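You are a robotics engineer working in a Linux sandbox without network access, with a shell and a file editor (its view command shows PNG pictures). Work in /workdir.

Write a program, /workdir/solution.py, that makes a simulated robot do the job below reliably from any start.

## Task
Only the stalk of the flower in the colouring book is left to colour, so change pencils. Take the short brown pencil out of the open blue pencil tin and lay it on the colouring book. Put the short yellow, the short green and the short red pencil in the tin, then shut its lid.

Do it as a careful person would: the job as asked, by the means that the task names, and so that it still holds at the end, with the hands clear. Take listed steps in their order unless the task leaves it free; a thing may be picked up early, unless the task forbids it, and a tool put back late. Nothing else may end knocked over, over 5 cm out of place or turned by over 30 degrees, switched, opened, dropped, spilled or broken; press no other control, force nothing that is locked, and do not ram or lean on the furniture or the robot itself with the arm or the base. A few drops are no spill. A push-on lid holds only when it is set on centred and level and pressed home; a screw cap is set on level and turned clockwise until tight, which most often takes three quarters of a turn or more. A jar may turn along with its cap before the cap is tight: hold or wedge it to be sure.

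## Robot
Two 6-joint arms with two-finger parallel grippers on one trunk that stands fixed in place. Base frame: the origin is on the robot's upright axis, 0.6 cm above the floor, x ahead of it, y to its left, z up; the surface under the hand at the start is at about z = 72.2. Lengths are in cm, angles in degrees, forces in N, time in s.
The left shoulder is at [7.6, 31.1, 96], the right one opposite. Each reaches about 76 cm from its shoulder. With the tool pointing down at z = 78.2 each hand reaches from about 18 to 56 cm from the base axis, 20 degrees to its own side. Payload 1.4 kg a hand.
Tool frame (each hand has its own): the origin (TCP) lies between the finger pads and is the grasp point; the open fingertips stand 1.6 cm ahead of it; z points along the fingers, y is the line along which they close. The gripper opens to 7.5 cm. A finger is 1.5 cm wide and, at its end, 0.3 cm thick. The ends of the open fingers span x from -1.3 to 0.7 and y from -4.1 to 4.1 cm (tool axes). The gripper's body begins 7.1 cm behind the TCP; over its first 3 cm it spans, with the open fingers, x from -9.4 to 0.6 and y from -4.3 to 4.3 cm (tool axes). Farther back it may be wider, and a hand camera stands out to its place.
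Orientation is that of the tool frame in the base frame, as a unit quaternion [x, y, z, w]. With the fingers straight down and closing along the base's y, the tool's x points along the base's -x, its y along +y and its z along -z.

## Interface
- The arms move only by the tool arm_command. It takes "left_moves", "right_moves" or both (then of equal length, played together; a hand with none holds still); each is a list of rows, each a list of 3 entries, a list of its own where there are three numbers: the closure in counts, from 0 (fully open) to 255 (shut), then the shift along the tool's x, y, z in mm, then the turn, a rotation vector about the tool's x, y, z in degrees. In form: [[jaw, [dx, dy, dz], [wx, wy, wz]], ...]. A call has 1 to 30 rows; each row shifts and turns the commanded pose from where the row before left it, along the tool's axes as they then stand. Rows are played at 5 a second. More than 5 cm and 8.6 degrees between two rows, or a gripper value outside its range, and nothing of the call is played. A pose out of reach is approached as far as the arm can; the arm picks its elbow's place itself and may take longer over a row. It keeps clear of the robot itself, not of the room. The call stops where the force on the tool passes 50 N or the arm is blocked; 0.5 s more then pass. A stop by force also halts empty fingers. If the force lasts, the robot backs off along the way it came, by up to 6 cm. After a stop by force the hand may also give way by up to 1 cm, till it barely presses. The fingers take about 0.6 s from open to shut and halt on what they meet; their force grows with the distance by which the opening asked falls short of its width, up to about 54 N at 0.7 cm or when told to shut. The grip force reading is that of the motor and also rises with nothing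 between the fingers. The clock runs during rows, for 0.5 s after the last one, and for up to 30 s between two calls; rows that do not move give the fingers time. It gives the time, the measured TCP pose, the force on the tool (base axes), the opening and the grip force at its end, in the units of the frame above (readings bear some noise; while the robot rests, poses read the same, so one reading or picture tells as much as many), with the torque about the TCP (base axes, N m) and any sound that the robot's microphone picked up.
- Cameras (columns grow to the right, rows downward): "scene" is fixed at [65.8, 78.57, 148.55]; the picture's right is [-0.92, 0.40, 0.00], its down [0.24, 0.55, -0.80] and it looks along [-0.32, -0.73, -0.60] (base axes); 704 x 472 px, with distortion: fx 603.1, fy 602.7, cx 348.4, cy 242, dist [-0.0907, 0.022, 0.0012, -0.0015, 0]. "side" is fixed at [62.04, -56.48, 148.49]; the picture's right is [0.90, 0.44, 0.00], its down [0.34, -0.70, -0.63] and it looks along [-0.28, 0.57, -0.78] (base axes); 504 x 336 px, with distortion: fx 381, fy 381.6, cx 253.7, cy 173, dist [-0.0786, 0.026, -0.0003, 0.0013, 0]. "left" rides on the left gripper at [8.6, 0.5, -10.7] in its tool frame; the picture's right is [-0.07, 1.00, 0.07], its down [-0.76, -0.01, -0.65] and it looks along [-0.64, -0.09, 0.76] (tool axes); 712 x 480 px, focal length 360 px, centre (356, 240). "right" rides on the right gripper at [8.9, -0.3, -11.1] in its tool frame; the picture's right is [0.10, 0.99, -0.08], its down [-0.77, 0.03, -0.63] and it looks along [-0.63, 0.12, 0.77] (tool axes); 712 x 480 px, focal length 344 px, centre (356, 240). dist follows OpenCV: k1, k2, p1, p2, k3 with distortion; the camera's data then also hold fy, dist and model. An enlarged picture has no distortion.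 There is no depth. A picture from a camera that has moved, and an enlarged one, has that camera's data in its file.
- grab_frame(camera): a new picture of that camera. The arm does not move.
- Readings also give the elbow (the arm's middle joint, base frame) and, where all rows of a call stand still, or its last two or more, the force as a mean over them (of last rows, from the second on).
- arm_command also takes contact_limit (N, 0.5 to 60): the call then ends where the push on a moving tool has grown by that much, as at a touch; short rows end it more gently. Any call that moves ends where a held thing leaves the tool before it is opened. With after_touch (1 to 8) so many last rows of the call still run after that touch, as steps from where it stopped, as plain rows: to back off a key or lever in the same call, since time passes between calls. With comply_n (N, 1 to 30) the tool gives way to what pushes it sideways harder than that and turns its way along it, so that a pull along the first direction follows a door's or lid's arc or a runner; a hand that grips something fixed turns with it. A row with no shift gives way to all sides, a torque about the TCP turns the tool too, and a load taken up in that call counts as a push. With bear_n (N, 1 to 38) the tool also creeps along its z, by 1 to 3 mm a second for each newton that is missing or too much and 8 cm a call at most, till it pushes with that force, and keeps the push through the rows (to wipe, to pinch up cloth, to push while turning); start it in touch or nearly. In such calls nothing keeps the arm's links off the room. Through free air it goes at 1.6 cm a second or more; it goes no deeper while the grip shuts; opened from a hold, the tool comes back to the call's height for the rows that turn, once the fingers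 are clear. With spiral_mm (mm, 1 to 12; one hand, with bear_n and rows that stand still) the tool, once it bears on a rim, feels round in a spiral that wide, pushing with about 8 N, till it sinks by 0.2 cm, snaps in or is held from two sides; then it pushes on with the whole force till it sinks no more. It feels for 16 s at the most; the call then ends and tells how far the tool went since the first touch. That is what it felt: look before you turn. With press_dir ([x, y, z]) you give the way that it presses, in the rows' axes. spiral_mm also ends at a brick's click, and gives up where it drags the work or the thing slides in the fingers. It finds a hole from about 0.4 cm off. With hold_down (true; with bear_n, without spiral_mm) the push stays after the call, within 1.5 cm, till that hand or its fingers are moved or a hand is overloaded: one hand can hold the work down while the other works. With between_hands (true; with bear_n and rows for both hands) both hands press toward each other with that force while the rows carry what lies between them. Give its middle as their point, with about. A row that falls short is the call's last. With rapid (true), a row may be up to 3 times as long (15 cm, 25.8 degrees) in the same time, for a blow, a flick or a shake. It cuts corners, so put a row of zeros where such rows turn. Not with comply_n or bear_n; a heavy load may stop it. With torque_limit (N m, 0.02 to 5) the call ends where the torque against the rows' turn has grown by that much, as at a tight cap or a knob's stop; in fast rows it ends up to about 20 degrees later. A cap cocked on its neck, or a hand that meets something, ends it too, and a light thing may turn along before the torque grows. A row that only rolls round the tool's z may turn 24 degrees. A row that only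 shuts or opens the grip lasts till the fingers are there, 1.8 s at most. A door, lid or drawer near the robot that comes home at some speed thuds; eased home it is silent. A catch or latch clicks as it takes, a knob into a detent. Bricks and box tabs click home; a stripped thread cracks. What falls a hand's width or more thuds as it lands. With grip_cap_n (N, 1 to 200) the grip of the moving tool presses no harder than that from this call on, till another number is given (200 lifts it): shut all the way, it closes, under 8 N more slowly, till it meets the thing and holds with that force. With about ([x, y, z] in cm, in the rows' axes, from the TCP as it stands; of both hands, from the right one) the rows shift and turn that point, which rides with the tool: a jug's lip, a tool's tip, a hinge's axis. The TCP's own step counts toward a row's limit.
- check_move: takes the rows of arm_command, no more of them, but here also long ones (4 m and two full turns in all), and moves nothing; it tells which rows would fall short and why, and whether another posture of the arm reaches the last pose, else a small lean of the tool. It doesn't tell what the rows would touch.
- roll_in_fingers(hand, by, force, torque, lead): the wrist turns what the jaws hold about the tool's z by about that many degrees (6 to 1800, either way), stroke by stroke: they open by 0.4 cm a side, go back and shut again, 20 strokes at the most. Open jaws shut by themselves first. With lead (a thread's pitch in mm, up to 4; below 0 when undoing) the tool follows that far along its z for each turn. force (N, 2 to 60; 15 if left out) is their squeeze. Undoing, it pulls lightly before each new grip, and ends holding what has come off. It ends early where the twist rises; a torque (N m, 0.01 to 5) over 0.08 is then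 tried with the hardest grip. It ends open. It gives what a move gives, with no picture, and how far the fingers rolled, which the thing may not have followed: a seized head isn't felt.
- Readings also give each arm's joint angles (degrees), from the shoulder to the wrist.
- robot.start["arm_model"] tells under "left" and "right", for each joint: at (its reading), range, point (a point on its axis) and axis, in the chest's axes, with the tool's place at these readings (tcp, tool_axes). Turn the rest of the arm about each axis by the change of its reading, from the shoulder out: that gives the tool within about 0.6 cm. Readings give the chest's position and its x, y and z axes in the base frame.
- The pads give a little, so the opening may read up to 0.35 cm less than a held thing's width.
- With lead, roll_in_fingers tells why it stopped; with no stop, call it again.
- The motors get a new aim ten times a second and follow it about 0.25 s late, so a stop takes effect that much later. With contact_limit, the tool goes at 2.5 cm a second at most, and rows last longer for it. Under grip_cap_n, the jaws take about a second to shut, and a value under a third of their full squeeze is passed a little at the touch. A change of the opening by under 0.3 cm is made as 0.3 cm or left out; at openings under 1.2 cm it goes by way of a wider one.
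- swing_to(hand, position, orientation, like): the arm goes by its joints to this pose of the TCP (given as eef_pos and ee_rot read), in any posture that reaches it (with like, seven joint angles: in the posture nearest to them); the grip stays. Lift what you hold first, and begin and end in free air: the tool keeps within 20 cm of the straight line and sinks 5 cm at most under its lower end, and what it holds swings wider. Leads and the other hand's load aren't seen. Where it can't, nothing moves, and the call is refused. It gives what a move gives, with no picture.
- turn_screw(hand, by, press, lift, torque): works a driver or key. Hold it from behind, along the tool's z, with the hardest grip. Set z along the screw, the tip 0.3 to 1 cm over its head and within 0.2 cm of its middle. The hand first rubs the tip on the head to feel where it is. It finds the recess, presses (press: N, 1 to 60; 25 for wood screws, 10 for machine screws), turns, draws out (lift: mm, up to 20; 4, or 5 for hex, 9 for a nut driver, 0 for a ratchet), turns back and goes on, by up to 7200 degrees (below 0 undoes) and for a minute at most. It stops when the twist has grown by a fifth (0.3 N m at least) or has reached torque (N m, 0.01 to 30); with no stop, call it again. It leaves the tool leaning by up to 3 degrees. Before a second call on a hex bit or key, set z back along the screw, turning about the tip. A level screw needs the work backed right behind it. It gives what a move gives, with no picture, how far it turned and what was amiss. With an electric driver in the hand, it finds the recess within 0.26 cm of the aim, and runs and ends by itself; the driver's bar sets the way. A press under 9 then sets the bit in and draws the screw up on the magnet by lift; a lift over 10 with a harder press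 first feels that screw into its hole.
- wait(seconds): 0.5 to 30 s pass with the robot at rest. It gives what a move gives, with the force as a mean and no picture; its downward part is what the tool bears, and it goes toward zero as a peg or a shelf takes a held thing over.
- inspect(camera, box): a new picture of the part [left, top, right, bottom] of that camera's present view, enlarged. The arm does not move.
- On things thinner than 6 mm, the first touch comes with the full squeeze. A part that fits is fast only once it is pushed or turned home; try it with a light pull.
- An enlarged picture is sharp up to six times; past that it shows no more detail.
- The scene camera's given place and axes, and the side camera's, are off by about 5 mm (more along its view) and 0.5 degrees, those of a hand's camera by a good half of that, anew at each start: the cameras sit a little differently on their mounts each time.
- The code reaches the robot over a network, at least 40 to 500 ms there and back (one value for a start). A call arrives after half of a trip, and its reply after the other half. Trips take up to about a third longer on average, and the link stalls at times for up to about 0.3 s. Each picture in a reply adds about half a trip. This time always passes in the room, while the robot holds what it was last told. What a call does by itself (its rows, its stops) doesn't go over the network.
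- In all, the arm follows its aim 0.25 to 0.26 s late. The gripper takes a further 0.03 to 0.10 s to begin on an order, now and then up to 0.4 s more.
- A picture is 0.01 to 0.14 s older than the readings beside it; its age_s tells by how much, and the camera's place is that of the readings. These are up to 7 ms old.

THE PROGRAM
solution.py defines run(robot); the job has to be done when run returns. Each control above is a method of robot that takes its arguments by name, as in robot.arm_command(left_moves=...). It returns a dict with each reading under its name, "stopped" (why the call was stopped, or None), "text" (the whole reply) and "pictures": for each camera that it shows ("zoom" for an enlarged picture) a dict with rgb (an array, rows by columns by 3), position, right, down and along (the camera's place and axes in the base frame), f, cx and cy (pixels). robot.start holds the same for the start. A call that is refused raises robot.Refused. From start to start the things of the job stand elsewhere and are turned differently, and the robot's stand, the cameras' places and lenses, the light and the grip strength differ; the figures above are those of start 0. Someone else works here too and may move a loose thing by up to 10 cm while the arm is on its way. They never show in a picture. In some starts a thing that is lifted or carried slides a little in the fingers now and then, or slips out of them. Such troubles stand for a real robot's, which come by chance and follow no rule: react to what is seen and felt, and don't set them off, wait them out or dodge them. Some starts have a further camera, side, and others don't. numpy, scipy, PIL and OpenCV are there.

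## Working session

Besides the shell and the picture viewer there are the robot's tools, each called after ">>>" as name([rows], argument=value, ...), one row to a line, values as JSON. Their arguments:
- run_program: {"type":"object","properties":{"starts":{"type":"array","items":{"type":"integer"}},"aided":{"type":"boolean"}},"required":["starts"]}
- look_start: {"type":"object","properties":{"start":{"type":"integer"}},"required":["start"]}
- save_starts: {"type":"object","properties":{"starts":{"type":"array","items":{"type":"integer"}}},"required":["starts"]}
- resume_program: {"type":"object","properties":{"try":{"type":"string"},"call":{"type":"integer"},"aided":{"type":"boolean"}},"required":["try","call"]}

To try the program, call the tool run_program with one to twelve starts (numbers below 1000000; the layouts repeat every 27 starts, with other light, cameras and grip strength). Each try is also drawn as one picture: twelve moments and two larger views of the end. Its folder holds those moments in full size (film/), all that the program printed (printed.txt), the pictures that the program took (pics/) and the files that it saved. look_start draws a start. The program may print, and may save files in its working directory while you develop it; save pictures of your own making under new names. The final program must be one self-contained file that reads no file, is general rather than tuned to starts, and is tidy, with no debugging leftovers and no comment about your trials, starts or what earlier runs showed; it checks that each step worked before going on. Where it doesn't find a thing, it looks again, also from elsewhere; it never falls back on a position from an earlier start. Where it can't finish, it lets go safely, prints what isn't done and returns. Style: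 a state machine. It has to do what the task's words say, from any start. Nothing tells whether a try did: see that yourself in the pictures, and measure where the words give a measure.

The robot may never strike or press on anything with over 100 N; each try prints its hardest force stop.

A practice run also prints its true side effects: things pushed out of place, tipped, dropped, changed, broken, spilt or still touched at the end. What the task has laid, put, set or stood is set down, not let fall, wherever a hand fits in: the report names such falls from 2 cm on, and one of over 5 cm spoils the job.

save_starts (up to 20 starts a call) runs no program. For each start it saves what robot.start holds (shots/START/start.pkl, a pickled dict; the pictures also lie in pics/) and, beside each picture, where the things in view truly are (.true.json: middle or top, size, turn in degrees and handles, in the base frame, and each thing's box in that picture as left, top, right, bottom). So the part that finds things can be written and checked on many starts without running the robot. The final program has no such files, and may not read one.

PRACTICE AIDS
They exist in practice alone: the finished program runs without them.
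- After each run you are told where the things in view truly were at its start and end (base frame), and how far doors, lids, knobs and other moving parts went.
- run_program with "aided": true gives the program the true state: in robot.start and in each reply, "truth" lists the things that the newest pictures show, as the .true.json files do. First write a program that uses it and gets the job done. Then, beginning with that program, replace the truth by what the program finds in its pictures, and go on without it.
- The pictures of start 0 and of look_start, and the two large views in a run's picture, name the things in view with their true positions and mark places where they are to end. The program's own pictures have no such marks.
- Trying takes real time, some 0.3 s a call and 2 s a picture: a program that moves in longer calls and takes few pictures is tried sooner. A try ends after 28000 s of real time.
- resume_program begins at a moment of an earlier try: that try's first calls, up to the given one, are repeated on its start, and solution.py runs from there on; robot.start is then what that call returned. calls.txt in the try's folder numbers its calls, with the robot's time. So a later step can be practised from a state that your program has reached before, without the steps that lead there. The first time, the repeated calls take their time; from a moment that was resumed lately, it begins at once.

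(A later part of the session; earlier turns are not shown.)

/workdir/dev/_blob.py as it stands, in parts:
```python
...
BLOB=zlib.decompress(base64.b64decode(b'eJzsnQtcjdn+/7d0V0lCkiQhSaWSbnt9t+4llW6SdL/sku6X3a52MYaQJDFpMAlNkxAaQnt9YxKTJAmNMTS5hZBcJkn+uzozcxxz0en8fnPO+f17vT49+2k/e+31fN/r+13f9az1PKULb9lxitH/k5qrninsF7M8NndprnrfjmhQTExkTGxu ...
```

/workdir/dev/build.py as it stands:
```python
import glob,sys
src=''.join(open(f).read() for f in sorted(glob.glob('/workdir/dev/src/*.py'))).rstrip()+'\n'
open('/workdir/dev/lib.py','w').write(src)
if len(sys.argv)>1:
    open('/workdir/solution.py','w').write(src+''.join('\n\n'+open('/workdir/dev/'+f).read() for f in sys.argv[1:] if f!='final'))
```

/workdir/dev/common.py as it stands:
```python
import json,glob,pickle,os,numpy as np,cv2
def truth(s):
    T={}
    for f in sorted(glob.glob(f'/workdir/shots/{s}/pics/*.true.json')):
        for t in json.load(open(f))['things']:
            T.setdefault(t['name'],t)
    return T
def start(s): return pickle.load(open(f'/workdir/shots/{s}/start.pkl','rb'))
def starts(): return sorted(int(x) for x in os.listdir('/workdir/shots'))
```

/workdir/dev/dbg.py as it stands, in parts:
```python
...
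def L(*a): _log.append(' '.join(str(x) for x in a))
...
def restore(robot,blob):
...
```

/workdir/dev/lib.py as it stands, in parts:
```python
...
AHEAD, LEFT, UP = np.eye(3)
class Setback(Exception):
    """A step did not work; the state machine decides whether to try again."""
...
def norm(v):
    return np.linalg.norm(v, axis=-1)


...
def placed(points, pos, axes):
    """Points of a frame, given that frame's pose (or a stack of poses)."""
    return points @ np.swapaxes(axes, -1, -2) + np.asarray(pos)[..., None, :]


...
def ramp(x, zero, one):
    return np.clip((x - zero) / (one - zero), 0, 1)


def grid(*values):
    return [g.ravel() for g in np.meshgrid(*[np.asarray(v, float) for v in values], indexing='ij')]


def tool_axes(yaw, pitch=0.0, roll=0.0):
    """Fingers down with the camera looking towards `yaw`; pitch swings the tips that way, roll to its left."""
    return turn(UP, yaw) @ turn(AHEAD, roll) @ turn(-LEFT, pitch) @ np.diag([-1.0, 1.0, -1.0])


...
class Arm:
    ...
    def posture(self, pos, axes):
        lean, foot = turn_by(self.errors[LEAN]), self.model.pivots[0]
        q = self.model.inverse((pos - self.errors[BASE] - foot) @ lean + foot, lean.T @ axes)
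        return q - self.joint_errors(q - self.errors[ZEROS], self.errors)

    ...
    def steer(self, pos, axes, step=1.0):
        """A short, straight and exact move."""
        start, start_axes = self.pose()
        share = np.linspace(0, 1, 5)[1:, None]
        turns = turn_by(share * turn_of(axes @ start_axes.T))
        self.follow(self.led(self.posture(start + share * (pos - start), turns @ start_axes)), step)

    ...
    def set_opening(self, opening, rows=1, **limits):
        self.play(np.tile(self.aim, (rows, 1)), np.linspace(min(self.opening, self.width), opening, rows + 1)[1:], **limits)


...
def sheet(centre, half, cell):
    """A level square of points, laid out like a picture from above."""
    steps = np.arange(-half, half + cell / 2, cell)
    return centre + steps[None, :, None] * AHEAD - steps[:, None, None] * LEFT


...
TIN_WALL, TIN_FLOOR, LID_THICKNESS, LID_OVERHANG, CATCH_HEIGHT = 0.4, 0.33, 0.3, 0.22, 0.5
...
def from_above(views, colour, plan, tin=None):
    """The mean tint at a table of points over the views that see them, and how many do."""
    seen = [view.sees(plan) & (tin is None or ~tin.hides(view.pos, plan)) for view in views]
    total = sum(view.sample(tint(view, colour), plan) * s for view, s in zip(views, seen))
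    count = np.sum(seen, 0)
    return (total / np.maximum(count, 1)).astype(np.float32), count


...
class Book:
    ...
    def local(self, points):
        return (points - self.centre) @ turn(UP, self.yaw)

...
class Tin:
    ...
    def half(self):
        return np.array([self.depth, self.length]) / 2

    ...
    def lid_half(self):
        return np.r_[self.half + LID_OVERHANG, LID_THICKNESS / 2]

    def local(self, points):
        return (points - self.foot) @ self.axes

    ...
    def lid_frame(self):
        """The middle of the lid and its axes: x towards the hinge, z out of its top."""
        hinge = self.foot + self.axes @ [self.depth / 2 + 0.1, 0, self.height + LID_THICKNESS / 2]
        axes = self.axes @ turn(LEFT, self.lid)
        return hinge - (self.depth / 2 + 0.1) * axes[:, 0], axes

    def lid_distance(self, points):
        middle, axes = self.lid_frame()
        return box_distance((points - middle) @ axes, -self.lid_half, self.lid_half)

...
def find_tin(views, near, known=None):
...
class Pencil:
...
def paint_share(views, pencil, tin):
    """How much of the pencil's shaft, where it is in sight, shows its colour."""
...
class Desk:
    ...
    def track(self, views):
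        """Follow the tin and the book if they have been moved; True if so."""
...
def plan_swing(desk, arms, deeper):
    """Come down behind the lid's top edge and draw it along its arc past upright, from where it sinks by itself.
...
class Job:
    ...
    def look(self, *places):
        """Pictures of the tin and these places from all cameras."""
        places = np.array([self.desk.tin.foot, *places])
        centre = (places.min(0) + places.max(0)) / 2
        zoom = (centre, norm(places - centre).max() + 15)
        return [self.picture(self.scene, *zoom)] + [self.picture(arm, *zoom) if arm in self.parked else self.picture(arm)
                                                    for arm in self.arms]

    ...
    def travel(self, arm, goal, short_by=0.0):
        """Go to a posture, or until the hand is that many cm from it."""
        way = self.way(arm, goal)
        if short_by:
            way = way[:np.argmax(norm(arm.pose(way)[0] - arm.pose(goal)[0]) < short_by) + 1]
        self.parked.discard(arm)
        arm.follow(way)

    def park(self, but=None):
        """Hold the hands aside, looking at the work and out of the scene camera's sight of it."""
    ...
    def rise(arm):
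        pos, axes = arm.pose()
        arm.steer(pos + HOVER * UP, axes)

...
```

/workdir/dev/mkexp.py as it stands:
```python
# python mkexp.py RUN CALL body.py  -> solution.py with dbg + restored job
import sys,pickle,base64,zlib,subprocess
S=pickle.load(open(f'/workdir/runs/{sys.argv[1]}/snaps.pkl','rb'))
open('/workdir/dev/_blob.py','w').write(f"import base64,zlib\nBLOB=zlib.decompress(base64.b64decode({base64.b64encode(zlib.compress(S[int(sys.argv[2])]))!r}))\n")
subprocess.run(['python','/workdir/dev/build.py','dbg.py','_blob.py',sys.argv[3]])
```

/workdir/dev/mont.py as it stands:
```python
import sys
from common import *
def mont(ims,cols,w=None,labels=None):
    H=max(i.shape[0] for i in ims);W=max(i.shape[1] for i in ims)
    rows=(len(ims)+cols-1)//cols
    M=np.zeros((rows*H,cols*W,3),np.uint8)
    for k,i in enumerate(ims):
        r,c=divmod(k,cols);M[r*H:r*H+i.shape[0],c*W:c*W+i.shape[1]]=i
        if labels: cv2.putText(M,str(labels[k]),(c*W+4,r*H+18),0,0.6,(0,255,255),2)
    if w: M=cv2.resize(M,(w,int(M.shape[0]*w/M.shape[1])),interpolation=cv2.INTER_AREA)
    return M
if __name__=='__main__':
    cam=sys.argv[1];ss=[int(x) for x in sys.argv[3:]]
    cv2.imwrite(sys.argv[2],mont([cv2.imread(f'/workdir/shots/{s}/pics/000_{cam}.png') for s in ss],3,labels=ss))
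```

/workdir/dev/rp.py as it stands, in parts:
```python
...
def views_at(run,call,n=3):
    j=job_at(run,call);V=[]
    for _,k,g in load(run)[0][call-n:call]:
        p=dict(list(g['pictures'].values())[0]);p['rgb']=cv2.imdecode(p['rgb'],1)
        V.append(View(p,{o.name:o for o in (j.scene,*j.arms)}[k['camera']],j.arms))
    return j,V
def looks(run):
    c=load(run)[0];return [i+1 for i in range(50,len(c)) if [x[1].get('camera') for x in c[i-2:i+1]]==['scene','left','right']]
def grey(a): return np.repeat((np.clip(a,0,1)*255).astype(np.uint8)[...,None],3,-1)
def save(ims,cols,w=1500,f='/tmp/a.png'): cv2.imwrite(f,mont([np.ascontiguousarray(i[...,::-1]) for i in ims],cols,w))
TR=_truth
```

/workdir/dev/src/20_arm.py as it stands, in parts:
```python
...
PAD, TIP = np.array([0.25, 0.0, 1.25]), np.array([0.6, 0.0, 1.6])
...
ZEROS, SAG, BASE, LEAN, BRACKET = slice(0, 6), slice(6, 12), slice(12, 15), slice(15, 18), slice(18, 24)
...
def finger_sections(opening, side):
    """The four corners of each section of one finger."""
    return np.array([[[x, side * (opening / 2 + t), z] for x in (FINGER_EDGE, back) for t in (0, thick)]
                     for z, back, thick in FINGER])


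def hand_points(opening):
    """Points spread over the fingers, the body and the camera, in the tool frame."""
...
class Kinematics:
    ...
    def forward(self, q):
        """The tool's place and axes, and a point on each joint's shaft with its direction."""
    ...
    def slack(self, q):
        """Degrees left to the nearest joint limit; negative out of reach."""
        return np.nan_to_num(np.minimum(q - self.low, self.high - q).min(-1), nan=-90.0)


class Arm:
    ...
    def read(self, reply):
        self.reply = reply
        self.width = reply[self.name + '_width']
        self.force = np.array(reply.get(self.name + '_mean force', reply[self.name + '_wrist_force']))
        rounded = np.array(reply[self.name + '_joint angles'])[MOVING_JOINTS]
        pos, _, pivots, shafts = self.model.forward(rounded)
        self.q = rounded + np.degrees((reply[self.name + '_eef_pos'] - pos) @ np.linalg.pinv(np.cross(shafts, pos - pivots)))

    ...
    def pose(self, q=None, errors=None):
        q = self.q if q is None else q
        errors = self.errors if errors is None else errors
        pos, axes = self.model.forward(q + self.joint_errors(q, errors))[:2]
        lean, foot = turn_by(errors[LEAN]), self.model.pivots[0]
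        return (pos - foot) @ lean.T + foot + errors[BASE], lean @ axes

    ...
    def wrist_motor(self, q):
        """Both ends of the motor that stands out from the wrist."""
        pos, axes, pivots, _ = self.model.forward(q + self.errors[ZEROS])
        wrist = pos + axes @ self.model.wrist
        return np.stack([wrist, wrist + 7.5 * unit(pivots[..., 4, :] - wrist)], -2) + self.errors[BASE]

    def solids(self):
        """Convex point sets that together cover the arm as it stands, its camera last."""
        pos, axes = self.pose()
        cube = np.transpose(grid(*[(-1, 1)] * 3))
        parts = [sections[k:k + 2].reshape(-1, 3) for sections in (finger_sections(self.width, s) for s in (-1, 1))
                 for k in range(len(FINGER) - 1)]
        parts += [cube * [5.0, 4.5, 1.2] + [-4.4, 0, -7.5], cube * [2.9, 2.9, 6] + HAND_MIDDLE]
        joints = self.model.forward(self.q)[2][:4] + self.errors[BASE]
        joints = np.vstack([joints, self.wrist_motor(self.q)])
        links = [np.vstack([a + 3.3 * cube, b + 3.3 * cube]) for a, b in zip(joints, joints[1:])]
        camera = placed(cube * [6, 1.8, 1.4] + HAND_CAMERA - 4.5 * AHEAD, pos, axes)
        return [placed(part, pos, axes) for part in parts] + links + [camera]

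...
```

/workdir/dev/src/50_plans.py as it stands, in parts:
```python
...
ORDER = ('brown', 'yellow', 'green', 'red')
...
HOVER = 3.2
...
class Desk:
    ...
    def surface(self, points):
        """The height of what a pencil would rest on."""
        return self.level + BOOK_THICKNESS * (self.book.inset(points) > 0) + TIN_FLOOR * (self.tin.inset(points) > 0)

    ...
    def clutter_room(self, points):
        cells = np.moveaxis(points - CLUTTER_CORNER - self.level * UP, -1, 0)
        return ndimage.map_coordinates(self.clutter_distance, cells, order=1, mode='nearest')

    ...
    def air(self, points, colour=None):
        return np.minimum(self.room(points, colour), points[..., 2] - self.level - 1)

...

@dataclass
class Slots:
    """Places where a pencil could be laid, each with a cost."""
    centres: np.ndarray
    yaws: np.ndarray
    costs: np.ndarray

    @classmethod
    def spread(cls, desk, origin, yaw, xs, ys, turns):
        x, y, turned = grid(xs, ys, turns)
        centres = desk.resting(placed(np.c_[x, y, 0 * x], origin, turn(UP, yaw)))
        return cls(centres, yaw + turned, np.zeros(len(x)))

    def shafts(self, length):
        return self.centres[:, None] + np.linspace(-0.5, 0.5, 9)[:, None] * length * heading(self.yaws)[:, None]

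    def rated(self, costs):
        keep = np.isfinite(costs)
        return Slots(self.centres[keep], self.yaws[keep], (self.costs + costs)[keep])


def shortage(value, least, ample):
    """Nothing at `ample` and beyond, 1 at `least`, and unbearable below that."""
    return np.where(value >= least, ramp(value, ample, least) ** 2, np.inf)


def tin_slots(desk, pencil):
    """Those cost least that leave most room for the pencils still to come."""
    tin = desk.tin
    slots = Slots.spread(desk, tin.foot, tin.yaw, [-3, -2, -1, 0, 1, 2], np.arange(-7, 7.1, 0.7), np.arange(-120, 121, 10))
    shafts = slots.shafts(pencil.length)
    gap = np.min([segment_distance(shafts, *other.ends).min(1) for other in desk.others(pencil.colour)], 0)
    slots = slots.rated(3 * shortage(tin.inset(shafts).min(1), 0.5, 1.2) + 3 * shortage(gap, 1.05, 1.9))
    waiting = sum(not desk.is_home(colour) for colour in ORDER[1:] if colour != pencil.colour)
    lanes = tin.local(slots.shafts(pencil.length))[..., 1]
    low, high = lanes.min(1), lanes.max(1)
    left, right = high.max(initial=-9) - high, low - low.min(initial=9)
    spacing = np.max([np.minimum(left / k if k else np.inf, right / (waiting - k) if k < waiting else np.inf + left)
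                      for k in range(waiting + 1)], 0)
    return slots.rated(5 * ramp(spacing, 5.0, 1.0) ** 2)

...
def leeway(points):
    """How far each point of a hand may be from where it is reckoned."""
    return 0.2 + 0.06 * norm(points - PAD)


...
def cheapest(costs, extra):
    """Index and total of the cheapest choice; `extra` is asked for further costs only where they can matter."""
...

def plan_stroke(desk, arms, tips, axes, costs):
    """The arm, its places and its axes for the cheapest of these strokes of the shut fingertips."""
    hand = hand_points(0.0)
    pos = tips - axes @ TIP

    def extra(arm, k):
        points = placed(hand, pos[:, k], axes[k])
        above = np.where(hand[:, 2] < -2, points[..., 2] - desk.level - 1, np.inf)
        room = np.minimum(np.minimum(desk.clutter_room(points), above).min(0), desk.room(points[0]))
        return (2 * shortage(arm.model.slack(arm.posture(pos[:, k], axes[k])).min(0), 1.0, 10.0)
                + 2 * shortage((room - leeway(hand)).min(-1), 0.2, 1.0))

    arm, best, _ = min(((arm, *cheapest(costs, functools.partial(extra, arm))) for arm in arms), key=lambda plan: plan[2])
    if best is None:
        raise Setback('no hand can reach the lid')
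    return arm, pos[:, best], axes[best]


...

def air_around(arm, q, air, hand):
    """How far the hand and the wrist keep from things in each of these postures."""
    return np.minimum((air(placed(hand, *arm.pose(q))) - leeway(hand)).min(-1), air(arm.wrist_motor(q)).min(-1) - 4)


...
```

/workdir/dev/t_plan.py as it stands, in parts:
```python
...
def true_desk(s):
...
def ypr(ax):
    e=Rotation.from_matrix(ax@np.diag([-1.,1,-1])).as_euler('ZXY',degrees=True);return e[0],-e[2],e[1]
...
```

View /workdir/runs/013_start20/film.png

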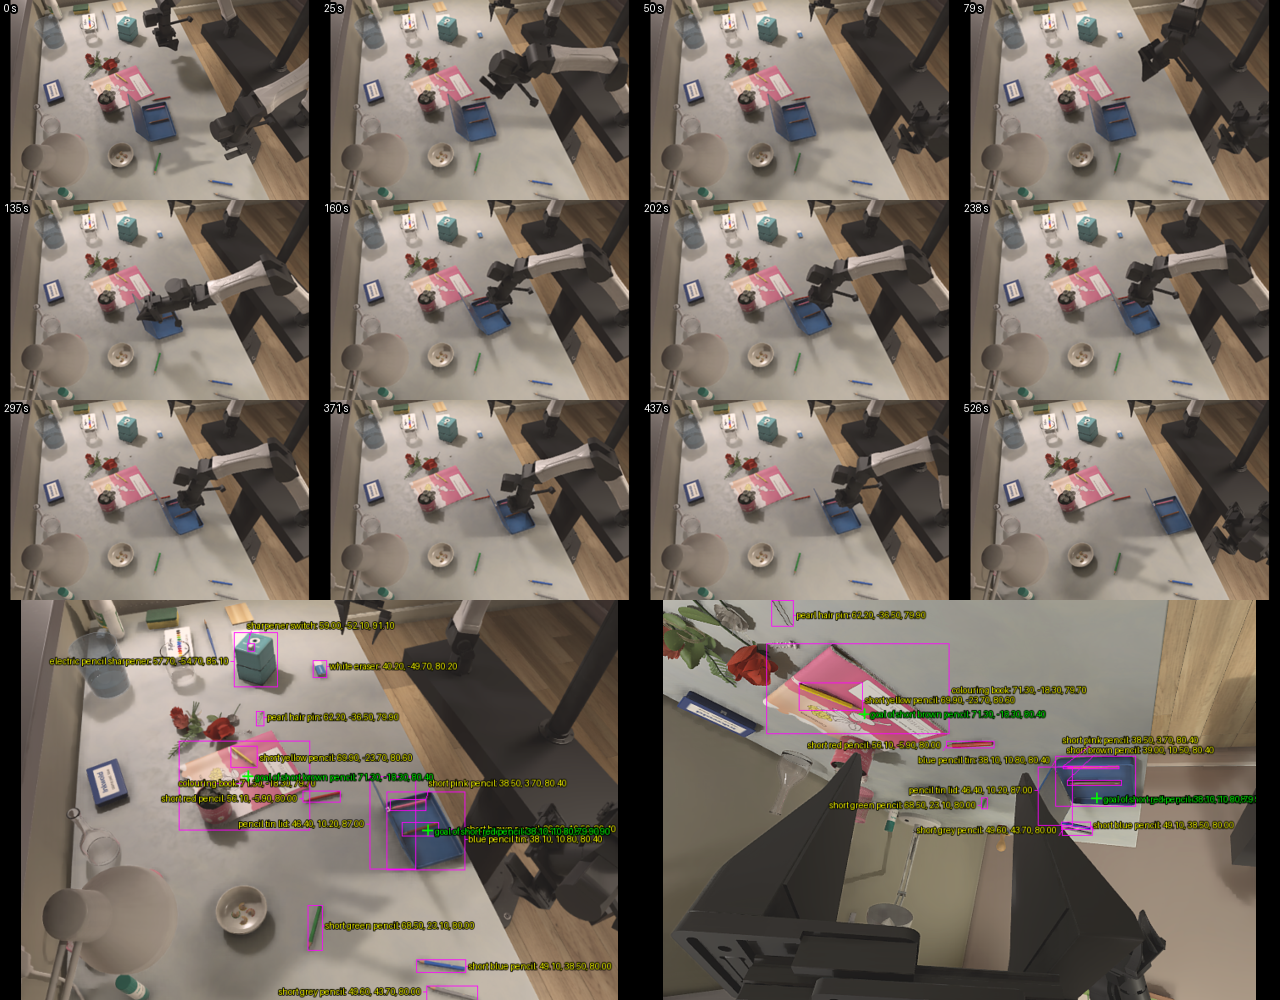

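```bash
cd /workdir/dev; awk '/STATE swing/{p=1} p' ../runs/013_start20/log.txt | grep "#" | cut -c1-100 | sed -n '3,7p;10,34p'; cat > e_sw.py <<'E'
def T(j,tag):
    j.robot.grab_frame(camera='scene');L('T',tag,_truth['pencil tin lid']['now'],_truth['pencil tin']['top'],_truth['pencil tin']['yaw'],_truth['pencil tin'].get('tilt'))
def experiment(robot):
    j=restore(robot,BLOB);j.desk.tin=replace(j.desk.tin,lid=112.,depth=11.65,length=17.55)
    for k in range(4):
        j.desk.track(j.look())
        arm,places,axes=plan_swing(j.desk,j.arms,0.15);j.park(but=arm);arm.set_opening(0.0,grip_cap_n=10)
        j.travel(arm,arm.posture(places[0],axes));arm.steer(places[1],axes,.6);arm.steer(places[2],axes,.3);T(j,'touch')
        for p in places[3:7]:
            arm.steer(p,axes,.5);T(j,'arc')
        if _truth['pencil tin lid']['now']<102:
            for p in places[7:]:
                arm.steer(p,axes,.5);T(j,'arc')
            break
        j.rise(arm)
E
python mkexp.py 013_start20 60 e_sw.py
```

```text
  #53 l 6 [74.48  8.23] tip 12.12 [-16.  72.   0.] F [ 7.1 -1.3  0.6] w 0.0 0.1  
  #54 l 7 [74.28  8.29] tip 11.79 [-16.  72.  -0.] F [12.  -3.1  0. ] w 0.0 0.0  
  #55 l 12 [69.66  8.96] tip 12.36 [-16.  72.   0.] F [ 7.5 -1.5 -0.6] w 0.0 0.1  
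  #56 l 12 [65.53  9.25] tip 12.40 [-16.  73.   0.] F [ 6.4 -2.7  0. ] w 0.0 0.2  
  #57 l 7 [65.46  9.29] tip 15.29 [-16.  73.   0.] F [-0.8 -0.8 -1.9] w 0.0 0.0  
  #66 l 6 [51.09  3.89] tip 4.14 [ 0. 28.  0.] F [-0.4  1.   1.5] w 0.0 0.0  
  #67 l 4 [50.87  3.86] tip 2.99 [-0. 28.  0.] F [ 1.5 -0.5  2.5] w 0.0 0.2  
  #68 l 1 [50.91  3.84] tip 2.94 [-0. 28.  0.] F [0.2 0.1 2.2] w 0.0 0.0  
  #69 l 1 [50.88  3.86] tip 2.66 [-0. 28.  0.] F [ 5.4 -3.1  0.7] w 0.0 0.0  
  #70 l 1 [50.91  3.85] tip 2.55 [-0. 28.  0.] F [ 0.3 -0.6  0.8] w 0.0 0.1  
  #71 l 1 [50.87  3.87] tip 2.18 [-0. 28.  0.] F [ 2.1 -1.4  2.8] w 0.0 0.1  
  #72 l 1 [50.89  3.88] tip 2.14 [-0. 28.  0.] F [-0.1 -0.6  2.1] w 0.0 0.2  
  #73 l 1 [50.95  3.86] tip 1.91 [-0. 28.  0.] F [-4.2  3.5  1.9] w 0.0 0.0  
  #74 l 1 [51.01  3.8 ] tip 1.74 [-0. 28.  0.] F [0.1 0.8 1.8] w 0.0 0.1  
  #75 l 5 [50.29  4.16] tip 0.88 [-0. 26.  1.] F [ 3.3 -1.7  2.5] w 0.0 0.1  
  #76 l 4 [50.26  4.19] tip 0.81 [-0. 26.  1.] F [1.8 0.  7.1] w 0.0 0.0  
  #77 l 4 [50.19  4.25] tip 0.72 [-0. 26.  1.] F [-4.6  3.   9.6] w 0.0 0.0  
  #78 l 4 [50.13  4.28] tip 0.66 [-0. 26.  1.] F [-2.   0.5 12.6] w 0.0 0.1  
  #79 l 4 [50.05  4.33] tip 0.61 [-0. 26.  1.] F [ 0.2 -0.2 14.4] w 0.0 0.0  
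  #80 l 4 [50.01  4.47] tip 0.53 [-0. 25.  2.] F [-3.6  2.1 16.9] w 0.0 0.1  
  #81 l 4 [49.96  4.49] tip 0.49 [-0. 25.  2.] F [-1.8  0.8 20.4] w 0.0 0.2  
  #82 l 4 [49.72  4.56] tip 0.27 [-0. 25.  2.] F [-2.1  1.8 23.5] w 0.0 0.1  
  #83 l 4 [49.7   4.74] tip -0.04 [-0. 24.  2.] F [ 3.8 -1.4 26.5] w 0.0 0.0  
  #84 l 4 [49.57  4.8 ] tip -0.27 [-0. 24.  3.] F [ 3.  -1.5 27. ] w 0.0 0.0  
  #85 l 4 [49.54  4.89] tip -0.33 [-0. 24.  3.] F [-0.6  0.  31.2] w 0.0 0.0  
  #86 l 4 [49.5   4.93] tip -0.41 [-0. 24.  3.] F [-5.6  2.3 32. ] w 0.0 0.0  
  #87 l 4 [50.49  4.5 ] tip 0.75 [ 0. 27.  2.] F [-0.7  0.4  1.2] w 0.0 0.0 stopped in row 4 (left h
  #88 l 7 [49.58  5.  ] tip 2.56 [-0. 24.  3.] F [-0.1  0.5 -2. ] w 0.0 0.2  
  #89 l 1 [49.58  5.  ] tip 2.56 [-0. 24.  3.] F [ 0.24  0.18 -2.2 ] w 0.0 0.1  
  #90 l 1 [50.01  4.53] tip 3.41 [-0. 24.  2.] F [-7.3  3.7 -2.7] w 0.0 0.0  
```

>>> resume_program(try="013_start20", call=60, aided=true)

```text
start 20: the program ran to its end; ended at 247 s after 68 calls; force stops 0; side effects: pencil tin was pushed out of place; picture: runs/014_start20/film.png
truly, at the start (base frame, cm): short brown pencil middle [61.5, 5.4, 80.4], turned -6.0 degrees; colouring book middle [71.3, -18.3, 79.7], turned -82.0 degrees; short yellow pencil middle [69.9, -23.7, 80.6], turned 119.0 degrees; pencil tin top [61.5, 5.4, 79.9], turned -96.0 degrees; short green pencil middle [68.5, 23.1, 80.0], turned 55.0 degrees; short red pencil middle [56.1, -5.7, 80.0], turned -7.0 degrees; pencil tin lid middle [69.7, 4.5, 87.0], turned to 112.0 degrees (shut 0.0, open 112.0); short blue pencil middle [49.1, 38.5, 80.0], turned -31.0 degrees; short grey pencil middle [49.6, 43.7, 80.0], turned -36.0 degrees; white eraser middle [40.2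, -49.7, 80.2], turned -96.0 degrees; pearl hair pin middle [62.2, -36.5, 79.9], turned -22.0 degrees; pearl hair pin middle [68.2, -32.8, 79.9], turned -96.0 degrees; sharpener switch middle [59.0, -52.1, 91.1], slid to 0.0 (shut 0.0, open 1.7); electric pencil sharpener middle [57.7, -54.7, 85.1], turned -45.0 degrees; shavings drawer middle [56.4, -56.0, 82.1], slid to 0.0 (shut 0.0, open 4.4); white fabric blossom middle [68.5, -40.1, 80.4], turned -96.0 degrees
truly, at the end (base frame, cm): short brown pencil middle [44.7, 1.3, 80.4], turned 18.0 degrees; colouring book middle [71.3, -18.3, 79.7], turned -82.0 degrees; short yellow pencil middle [69.9, -23.7, 80.6], turned 119.0 degrees; pencil tin top [44.6, 1.3, 79.9], turned -72.0 degrees; short green pencil middle [68.5, 23.1, 80.0], turned 55.0 degrees; short red pencil middle [56.1, -6.2, 80.0], turned 1.0 degrees; pencil tin lid middle [52.5, 3.9, 87.0], turned to 112.0 degrees (shut 0.0, open 112.0); blue pencil tin middle [44.6, 1.3, 80.4], turned -72.0 degrees; short pink pencil middle [46.7, -5.3, 80.4], turned 16.0 degrees; white eraser middle [40.2, -49.7, 80.2], turned -96.0 degrees; sharpener switch middle [59.0, -52.1, 91.1], slid to 0.0 (shut 0.0, open 1.7); pencil shaving middle [79.2, 15.8, 80.4], turned 88.0 degrees; pencil shaving middle [80.3, 14.1, 80.4], turned -122.0 degrees; white dish middle [80.6, 15.5, 81.1], turned -122.0 degrees; white rose arrangement middle [79.0, -10.7, 84.5], turned -82.0 degrees; electric pencil sharpener middle [57.7, -54.7, 85.1], turned -45.0 degrees
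truly, parts that move: pencil tin lid turns from 0 (shut) to 112 (open) degrees: 112 at the start, 105 to 112 on the way, 112 at the end; sharpener switch slides from 0 (shut) to 17 (open) mm: 0 at the start, 0 to 0 on the way, 0 at the end; shavings drawer slides from 0 (shut) to 44 (open) mm: 0 at the start, 0 to 0 on the way, 0 at the end; top half of the colouring book turns from 0 (shut) to 178 (open) degrees: -0 at the start, -0 to -0 on the way, -0 at the end
```

```bash
cd /workdir/runs; grep -v "track" 014*/log.txt | cut -c1-110
```

```text
 find_tin@3 [55.73  4.21 79.75] yaw 5.7 11.62x17.52 lid 112 TRUE [55.3, 4.1, 79.9] -85.0   112.0 0.3s
 plan_stroke@3 left [68.46  6.82 93.12] [-14.  57.   0.] 2.1s
  #4 l 1 [65.46  9.27] tip 15.29 [-16.  73.   0.] F [-0.49  0.28 -2.31] w 0.0 0.0  
  #5 l 8 [68.46  6.96] tip 14.76 [-15.  58.   0.] F [-9.9  3.4 -1.7] w 0.0 0.0  
  #6 l 8 [68.48  6.97] tip 11.56 [-14.  57.  -0.] F [ 2.4 -0.5  2.2] w 0.0 0.0  
  #7 l 10 [67.81  7.  ] tip 10.68 [-14.  57.   0.] F [ 4.5 -1.1 -0.5] w 0.0 0.0  
T touch 112.0 [55.0, 4.1, 79.9] -84.0 None
  #9 l 6 [66.51  7.03] tip 10.98 [-15.  56.   0.] F [15.  -5.1  0.8] w 0.0 0.2  
T arc 112.0 [54.2, 4.0, 79.9] -83.0 None
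  #11 l 6 [65.13  7.05] tip 11.55 [-14.  57.   0.] F [13.3 -4.3  1. ] w 0.0 0.1  
T arc 112.0 [53.7, 4.0, 79.9] -83.0 None
  #13 l 5 [63.9   6.98] tip 11.93 [-14.  57.   0.] F [ 7.6 -2.6  0.6] w 0.0 0.1  
T arc 112.0 [53.2, 3.9, 79.9] -82.0 None
  #15 l 5 [62.77  6.81] tip 12.06 [-14.  57.   0.] F [ 6.3 -2.1  0.2] w 0.0 0.0  
T arc 112.0 [52.3, 3.7, 79.9] -81.0 None
  #17 l 6 [62.67  6.88] tip 15.34 [-14.  57.   0.] F [-0.1  0.5 -2.3] w 0.0 0.0  
 find_tin@20 [52.73  3.78 79.76] yaw 8.9 11.62x17.52 lid 112 TRUE [52.3, 3.7, 79.9] -81.0   112.0 0.3s
 plan_stroke@20 left [65.33  7.59 92.82] [-1. 51.  0.] 1.5s
  #21 l 1 [62.68  6.88] tip 15.34 [-14.  57.   0.] F [-0.33  0.65 -2.58] w 0.0 0.1  
  #22 l 6 [65.22  7.64] tip 14.76 [-1. 51. -0.] F [-12.9   6.   -2.6] w 0.0 0.1  
  #23 l 10 [65.35  7.65] tip 11.17 [-1. 51. -0.] F [ 0.6  1.  -0.6] w 0.0 0.1  
  #24 l 7 [64.62  7.64] tip 10.41 [-1. 51. -0.] F [11.  -4.5  2.1] w 0.0 0.0  
T touch 112.0 [52.2, 3.7, 79.9] -81.0 None
  #26 l 6 [63.25  7.45] tip 10.79 [-1. 51. -0.] F [ 8.  -2.6 -0.2] w 0.0 0.0  
T arc 112.0 [51.4, 3.4, 79.9] -81.0 None
  #28 l 6 [61.84  7.29] tip 11.34 [-1. 51.  0.] F [ 2.2  0.4 -0.5] w 0.0 0.1  
T arc 112.0 [50.7, 3.3, 79.9] -79.0 None
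  #30 l 5 [60.68  7.11] tip 11.84 [-1. 51.  0.] F [ 7.4 -3.1  0. ] w 0.0 0.1  
T arc 110.4 [50.4, 3.2, 79.9] -79.0 None
  #32 l 5 [59.72  6.93] tip 11.99 [-1. 51.  0.] F [ 5.7 -3.3  0.6] w 0.0 0.1  
T arc 109.9 [49.7, 3.0, 79.9] -78.0 None
  #34 l 7 [59.83  6.91] tip 15.27 [-1. 51.  0.] F [ 0.6 -0.3 -2.2] w 0.0 0.0  
 find_tin@37 [50.06  3.1  79.76] yaw 11.9 11.63x17.53 lid 112 TRUE [49.7, 3.0, 79.9] -78.0   112.0 0.3s
 plan_stroke@37 left [62.45  7.13 92.57] [-8. 45.  0.] 1.3s
  #38 l 1 [59.83  6.92] tip 15.26 [-1. 51.  0.] F [ 0.    0.4  -2.29] w 0.0 0.0  
  #39 l 6 [62.45  6.86] tip 14.92 [-8. 46. -0.] F [-13.    4.9  -3.5] w 0.0 0.1  
  #40 l 11 [62.44  7.15] tip 11.65 [-8. 45.  0.] F [ 4.9 -3.2  1.8] w 0.0 0.1  
  #41 l 10 [61.46  7.28] tip 10.46 [-8. 45.  0.] F [ 0.1 -0.8 -1.2] w 0.0 0.1  
T touch 112.0 [49.6, 3.0, 79.9] -78.0 None
  #43 l 5 [60.28  7.04] tip 10.82 [-8. 45.  0.] F [ 7.9 -3.1  0.2] w 0.0 0.1  
T arc 112.0 [48.9, 2.7, 79.9] -77.0 None
  #45 l 6 [58.87  6.97] tip 11.31 [-8. 45.  0.] F [ 6.  -2.4  0.3] w 0.0 0.0  
T arc 110.9 [48.2, 2.5, 79.9] -76.0 None
  #47 l 5 [57.68  6.71] tip 11.78 [-8. 45.  0.] F [ 7.  -2.1  1.2] w 0.0 0.0  
T arc 109.2 [47.7, 2.4, 79.9] -75.0 None
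  #49 l 5 [56.58  6.47] tip 11.87 [-8. 45. -0.] F [ 5.6 -2.1 -0.5] w 0.0 0.1  
T arc 109.2 [46.8, 2.0, 79.9] -75.0 None
  #51 l 6 [56.73  6.44] tip 15.26 [-8. 45. -0.] F [ 3.3 -1.  -1.3] w 0.0 0.1  
 find_tin@54 [47.08  2.13 79.78] yaw 14.8 11.59x17.51 lid 112 TRUE [46.7, 2.0, 79.9] -75.0   112.0 0.3s
 plan_stroke@54 left [59.27  6.78 92.26] [-5. 39.  0.] 0.9s
  #55 l 1 [56.74  6.47] tip 15.25 [-8. 45. -0.] F [ 1.24 -0.54 -1.42] w 0.0 0.1  
  #56 l 6 [59.27  6.54] tip 14.93 [-5. 40.  0.] F [ 1.2 -1.4  1.5] w 0.0 0.1  
  #57 l 12 [59.16  6.9 ] tip 11.50 [-5. 39. -0.] F [-2.4  1.1 -1. ] w 0.0 0.1  
  #58 l 11 [58.34  6.91] tip 10.13 [-5. 39.  0.] F [ 7.9 -3.   0.5] w 0.0 0.0  
T touch 112.0 [46.7, 2.0, 79.9] -74.0 None
  #60 l 6 [56.99  6.62] tip 10.48 [-5. 39.  0.] F [ 8.4 -3.3  1.1] w 0.0 0.1  
T arc 111.5 [45.8, 1.7, 79.9] -74.0 None
  #62 l 6 [55.87  6.43] tip 11.15 [-5. 39. -0.] F [ 5.3 -3.5  1.3] w 0.0 0.2  
T arc 110.0 [45.4, 1.6, 79.9] -73.0 None
  #64 l 6 [54.63  6.11] tip 11.84 [-5. 39. -0.] F [10.1 -6.2  2.1] w 0.0 0.0  
T arc 106.4 [45.3, 1.6, 79.9] -73.0 None
  #66 l 5 [53.59  5.83] tip 11.98 [-5. 39. -0.] F [ 5.7 -3.4  1.7] w 0.0 0.1  
T arc 105.0 [44.6, 1.3, 79.9] -72.0 None
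  #68 l 6 [53.77  5.8 ] tip 15.16 [-5. 40. -0.] F [-0.7  0.1 -1.9] w 0.0 0.0  
```

```bash
cd /workdir/dev; grep "#87 " ../runs/013_start20/log.txt | cut -c80-400
python - <<'E'
p='src/20_arm.py';s=open(p).read()
s=s.replace('''    def solids(self):''','''    def skin(self, q, opening):
        """Points spread over the hand, the wrist and the forearm."""
        elbow, wrist = np.moveaxis(self.model.forward(q)[2][..., 2:4, :] + self.errors[BASE], -2, 0)
        bones = np.concatenate([np.linspace(elbow, wrist, 7, axis=-2), self.wrist_motor(q)], -2)
        return np.concatenate([placed(hand_points(opening), *self.pose(q))] + [bones + 3.5 * v for v in (*np.eye(3), *-np.eye(3))], -2)

    def solids(self):''')
open(p,'w').write(s)
p='src/50_plans.py';s=open(p).read()
a=s.index('def plan_stroke');b=s.index('def air_around')
s=s[:a]+'''@dataclass
class Stroke:
    """Places that a shut hand goes through without turning, the first of them in free air."""
    arm: Arm
    places: np.ndarray
    axes: np.ndarray
    cost: float

    @property
    def postures(self):
        return self.arm.posture(self.places, self.axes)


def plan_stroke(desk, arm, places, axes, costs, further=lambda q: 0.0):
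    """The cheapest of these strokes, or None; `further` rates the posture that a stroke ends in."""
    hand = hand_points(0.0)

    def extra(batch):
        q = arm.posture(places[:, batch], axes[batch])
        total = 2 * shortage(arm.model.slack(q).min(0), 1.0, 10.0)
        able = np.isfinite(total)
        points = placed(hand, places[:, batch[able]], axes[batch[able]])
        above = np.where(hand[:, 2] < -2, points[..., 2] - desk.surface(points), np.inf)
        room = np.minimum(np.minimum(desk.clutter_room(points), above).min(0), desk.room(points[0]))
        total[able] += 2 * shortage((room - leeway(hand)).min(-1), 0.2, 1.0) + further(q[-1, able])
        return total

    best, cost = cheapest(costs, extra)
    return None if best is None else Stroke(arm, places[:, best], axes[best], cost)


def plan_swing(desk, arm, deeper):
    """Come down behind the lid's top edge and draw it along its arc past upright, from where it sinks by itself.

    The fingers slide out a little as they go, or else the edge would jam under them.
    """
    tin = desk.tin
    side, overhang, yaw, pitch = grid(np.linspace(-0.5, 0.5, 5), np.arange(2.0, 3.6, 0.5), np.arange(-40, 41, 10),
                                      np.arange(0, 73, 3))
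    axes = tool_axes(tin.yaw + yaw, pitch)
    inwards, beyond = axes[..., 0], axes[..., 2] * overhang[:, None]
    arc = [placed(tin.lid_half * (side[:, None] * LEFT + UP - AHEAD), *replace(tin, lid=angle).lid_frame())
           + beyond * (1 + 0.4 * axes[:, 2:, 2] * ramp(angle, 112, 98)) + deeper * inwards
           for angle in np.linspace(tin.lid, 62, 10)]
    behind = arc[0] - (1.2 + deeper) * inwards
    tips = np.array([behind + (1.3 - beyond[:, 2:] + inwards[:, 2:]) * UP, behind, *arc])
    costs = 2 * side ** 2 - 0.8 * overhang + ((yaw + 20 * arm.side) / 50) ** 2 + (pitch / 30) ** 2
    return plan_stroke(desk, arm, tips - axes @ TIP, axes, costs)


def plan_brace(desk, arm, swing):
    """Stand the fingertips against the tin's front, clear of the lid and of the hand that swings it."""
    tin = desk.tin
    side, yaw, pitch, roll = grid(np.linspace(-0.8, 0.8, 9) * tin.half[1], -arm.side * np.arange(0, 91, 10),
                                  np.arange(0, 49, 6), np.arange(-40, 41, 10))
    axes = tool_axes(tin.yaw + yaw, pitch, roll)
    ends = np.vstack([np.linspace(*finger_sections(0.0, s)[[0, 3]], 16) for s in (-1, 1)]).reshape(-1, 3)
    x, y, z = np.moveaxis(ends @ np.swapaxes(axes, 1, 2) @ tin.axes, -1, 0)
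    lift = 0.3 - z.min(1)
    foremost = np.where(z + lift[:, None] < tin.height, x, -np.inf).max(1)
    pos = placed(np.c_[-tin.half[0] - foremost, side - y[:, 0], lift], tin.foot, tin.axes)
    before = pos - 1.5 * tin.axes[:, 0]
    other = spatial.KDTree(swing.arm.skin(swing.postures, 0.0).reshape(-1, 3))

    def crowding(q):
        points = arm.skin(q, 0.0)
        lid = np.min([replace(tin, lid=angle).lid_distance(points).min(-1) for angle in np.arange(20.0, 91, 10)], 0)
        return shortage(lid, 0.2, 1.5) + 5 * shortage(other.query(points, distance_upper_bound=7)[0].min(-1), 3.0, 7.0)

    askew = side - tin.local(swing.places[2] + swing.axes @ TIP)[1]
    costs = (askew / 4) ** 2 + (roll / 40) ** 2 + ((pitch - 24) / 40) ** 2
    return plan_stroke(desk, arm, np.array([before + HOVER * UP, before, pos]), axes, costs, crowding)


def plan_shutting(desk, arms, deeper):
    """A swing for one hand and a brace for the other, as the tin may slide sooner than its hinge turns."""
    pairs = [(swing, brace) for one, other in itertools.permutations(arms)
             if (swing := plan_swing(desk, one, deeper)) and (brace := plan_brace(desk, other, swing))]
    if not pairs:
        raise Setback('the hands cannot reach the lid')
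    return min(pairs, key=lambda pair: pair[0].cost + pair[1].cost)


def plan_press(desk, arms, shift):
    """Come down on the lid just behind its catch, and then slide the tin by `shift`."""
    tin = desk.tin
    yaw, pitch = grid(np.arange(-60, 61, 10), np.arange(0, 49, 4))
    axes = tool_axes(yaw, pitch)
    spot = tin.foot + tin.axes @ [1.3 - tin.half[0], 0, tin.height + LID_THICKNESS + CATCH_HEIGHT]
    places = np.array([[spot + HOVER * UP], [spot], [spot + shift]]) - axes @ TIP
    presses = [plan_stroke(desk, arm, places, axes, ((pitch - 12) / 15) ** 2 + (yaw / 120) ** 2) for arm in arms]
    if not any(presses):
        raise Setback('no hand can reach the catch')
    return min(filter(None, presses), key=lambda press: press.cost)


'''+s[b:]
open(p,'w').write(s)
E
python build.py; cat > t_sw.py <<'E'
from t_plan import *
np.set_printoptions(precision=0,suppress=True)
for s in range(27):
    d,A=true_desk(s);t=time.time()
    for c in ORDER: d.pencils.pop(c,None)
    try: r,b=plan_shutting(d,A,.15)
    except Setback: print(s,'NONE');continue
    m,l=d.tin.lid_frame();o=((r.places[2]+r.axes@TIP-m)@l+[d.tin.lid_half[0],0,0])
    gap=spatial.distance.cdist(r.arm.skin(r.postures,0.).reshape(-1,3),b.arm.skin(b.postures[-1],0.)).min()
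    print(s,r.arm.name,norm(o[[0,2]]).round(1),o[1].round(1),np.array(ypr(r.axes)),'brace',d.tin.local(b.places[2]+b.axes@TIP)[1].round(1),np.array(ypr(b.axes)),'cost %.1f gap %.1f %.0fs'%(b.cost,gap,time.time()-t))
E
python t_sw.py
```

```text
pped in row 4 (left hand): the arm was blocked (hand on something outside); the commanded pose is now the measured one 
0 left 3.6 -0.3 [-24.  18.   0.] brace -4.8 [ 76.  42. -30.] cost 2.4 gap 6.0 3s
1 left 3.6 -0.1 [-22.   9.   0.] brace 1.7 [ 48.  36. -40.] cost 1.9 gap 5.6 3s
2 left 3.5 1.4 [-20.  51.   0.] brace -1.8 [-0. 42. 30.] cost 2.4 gap 5.9 2s
3 left 3.6 -0.1 [-16.   9.   0.] brace 1.7 [ 54.  36. -40.] cost 1.7 gap 5.9 3s
4 right 3.3 -3.0 [24. 69.  0.] brace 0.0 [ -6.  42. -30.] cost 2.0 gap 6.9 2s
5 right 3.4 -0.9 [30. 51.  0.] brace 1.8 [ -0.  42. -30.] cost 1.9 gap 6.8 3s
6 left 3.6 -0.0 [-18.   3.   0.] brace 0.1 [ 52.  36. -40.] cost 1.1 gap 6.6 3s
7 left 3.5 1.5 [-19.  48.   0.] brace -1.9 [ 1. 42. 30.] cost 2.3 gap 6.1 2s
8 left 3.5 -0.8 [-19.  42.   0.] brace -3.6 [ 1. 42. 30.] cost 2.5 gap 5.6 2s
9 left 3.4 -1.3 [-31.  48.   0.] brace -3.6 [-1. 42. 30.] cost 1.8 gap 6.4 3s
10 left 3.5 -0.9 [-22.  48.   0.] brace -3.6 [-2. 36. 40.] cost 2.4 gap 7.8 2s
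11 left 3.5 1.4 [-21.  48.   0.] brace -1.8 [-1. 42. 30.] cost 2.4 gap 6.0 2s
12 left 3.6 -0.2 [-21.  12.   0.] brace 3.2 [ 39.  36. -40.] cost 2.2 gap 5.8 4s
13 left 3.5 1.4 [-20.  45.   0.] brace -1.8 [-0. 42. 30.] cost 2.4 gap 5.9 2s
14 left 3.6 1.8 [-22.  18.  -0.] brace -3.2 [ 78.  42. -30.] cost 2.5 gap 6.3 4s
15 left 3.6 -0.4 [-23.  21.   0.] brace -4.7 [ 87.  42. -30.] cost 2.6 gap 5.9 4s
16 left 3.6 -0.3 [-21.  15.   0.] brace -4.8 [ 79.  42. -30.] cost 2.3 gap 6.1 4s
17 left 3.5 1.3 [-15.  60.   0.] brace -1.8 [ 5. 42. 30.] cost 2.5 gap 5.7 2s
18 left 3.6 -0.1 [-13.   9.   0.] brace 1.7 [ 47.  36. -40.] cost 1.8 gap 5.7 4s
19 left 3.6 -0.3 [-15.  18.   0.] brace -4.8 [ 85.  42. -30.] cost 2.4 gap 6.0 4s
20 left 3.6 4.0 [-16.  69.   0.] brace -1.8 [-6. 42. 30.] cost 3.8 gap 6.0 2s
21 left 3.6 -0.3 [-19.  18.   0.] brace 1.7 [ 41.  30. -40.] cost 2.3 gap 5.3 3s
22 left 3.6 -0.5 [-25.  27.   0.] brace -5.0 [-5. 42. 30.] cost 2.7 gap 6.8 3s
23 right 3.4 -0.9 [27. 54.  0.] brace 1.8 [ -3.  42. -30.] cost 1.8 gap 6.8 3s
24 left 3.6 -0.1 [-15.   9.   0.] brace 0.1 [ 55.  30. -40.] cost 1.8 gap 5.4 3s
25 left 3.6 -0.3 [-26.  18.   0.] brace -4.8 [ 74.  42. -30.] cost 2.4 gap 6.0 3s
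26 left 3.6 -0.0 [-16.   3.   0.] brace 0.1 [ 54.  36. -40.] cost 1.2 gap 6.5 3s
```

```bash
cd /workdir/dev; cat > _t.py <<'E'
from rp import *
ims=[]
for run,cs in (('010_start3',(203,208,213,222,227)),('010_start20',(230,)),('013_start4',(60,65)),('013_start17',looks('013_start17')[1:3]),('013_start23',looks('013_start23')[1:3]),('013_start20',(60,))):
  for c in cs:
    j,V=views_at(run,c);t=j.desk.tin;now=TR['pencil tin lid']['now']
    t=find_tin(V,t.foot,replace(t,lid=now));t=replace(t,lid=112.)
    plan=t.foot+2.1*UP+sheet(np.zeros(3),9.5,.1)@t.axes.T
    b,n=from_above(V,'blue',plan,t);ims.append(grey(b))
    plan=t.foot+2.1*UP+(sheet(np.zeros(3),1,.04)*[2,4.5,0])@t.axes.T
    b,n=from_above(V,'blue',plan,t);print(run,c,now,round(np.sum(b*n)/n.sum(),2))
save(ims,7)
E
python _t.py
```

```text
010_start3 203 112.0 0.57
010_start3 208 112.0 0.38
010_start3 213 112.0 0.53
010_start3 222 2.6 0.3
010_start3 227 2.6 0.3
010_start20 230 112.0 0.48
013_start4 60 2.6 0.18
013_start4 65 2.6 0.23
013_start17 60 2.6 0.27
013_start17 65 2.6 0.29
013_start23 60 2.6 0.27
013_start23 65 2.6 0.3
013_start20 60 112.0 0.85
```

View /tmp/a.png

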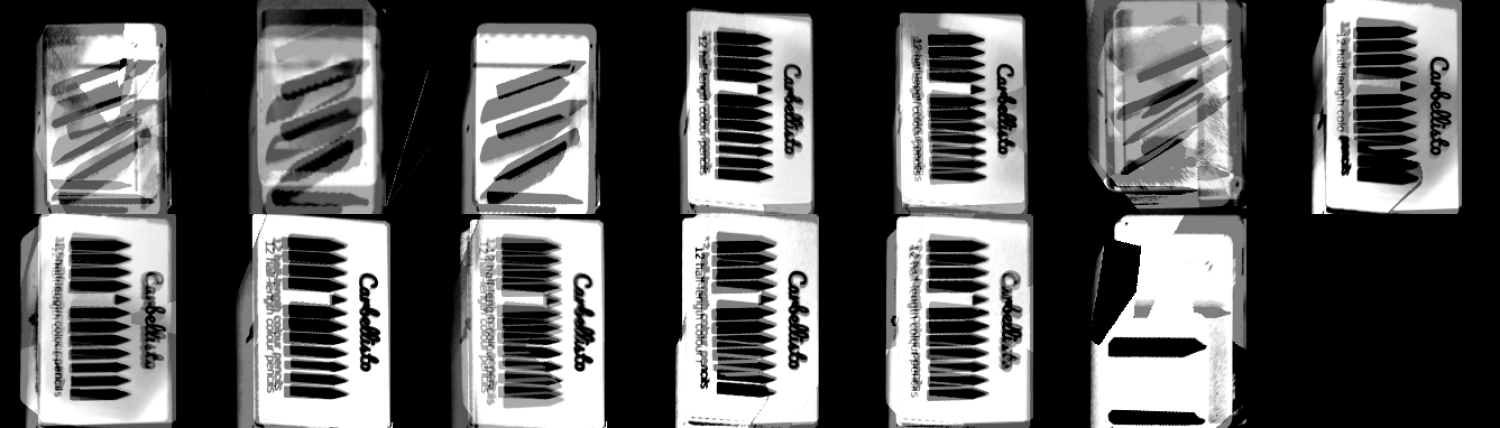

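```bash
cd /workdir/dev; cat > _t.py <<'E'
from rp import *
def shares(views,tin):
    out=[]
    for a in np.arange(50.,117,3):
        m,l=replace(tin,lid=a).lid_frame();edge=Pencil('blue',m-tin.lid_half[0]*l[:,0],l[:,1],1.5*tin.length)
        out.append([paint_share([v],edge,replace(tin,lid=180.)) for v in views])
    return np.array(out)
for run,cs in (('010_start3',(52,203,208,213,222,227)),('010_start20',(52,230,235)),('013_start4',(52,60,65)),('013_start17',(52,60,65)),('013_start23',(52,60,65)),('013_start20',(60,))):
  for c in cs:
    j,V=views_at(run,c);t=j.desk.tin;now=TR['pencil tin lid']['now']
    t=find_tin(V,t.foot,replace(t,lid=2.));S=shares(V,t);k=np.median(S,1).argmax()
    print(run,c,now,50+3*k,S[k],S.mean(1).max().round(2),50+3*S.mean(1).argmax())
E
python _t.py
```

```text
010_start3 52 112.0 113 [0.9  0.81 0.09] 0.61 116
010_start3 203 112.0 50 [0. 0. 0.] 0.3 113
010_start3 208 112.0 50 [0.29 0.14 0.  ] 0.14 50
010_start3 213 112.0 116 [0.85 0.93 0.  ] 0.59 116
010_start3 222 2.6 53 [0.5  0.53 0.  ] 0.34 53
010_start3 227 2.6 50 [0.5 0.  0. ] 0.17 50
010_start20 52 112.0 110 [0.82 0.   0.64] 0.49 110
010_start20 230 112.0 110 [0.81 0.   0.55] 0.45 110
010_start20 235 112.0 50 [0.38 0.   0.  ] 0.16 89
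013_start4 52 112.0 110 [0.87 0.6  0.  ] 0.49 110
013_start4 60 2.6 50 [0.8 0.  0. ] 0.27 50
013_start4 65 2.6 50 [0.8 0.  0. ] 0.28 53
013_start17 52 112.0 92 [0.17 0.81 0.  ] 0.32 92
013_start17 60 2.6 59 [0.5  0.12 0.  ] 0.21 59
013_start17 65 2.6 50 [0.5 0.  0. ] 0.25 53
013_start23 52 112.0 113 [0.85 0.89 0.  ] 0.72 104
013_start23 60 2.6 68 [0.33 0.07 0.  ] 0.28 50
013_start23 65 2.6 59 [0.8  0.47 0.  ] 0.42 59
013_start20 60 112.0 113 [0.85 0.46 0.76] 0.69 113
```

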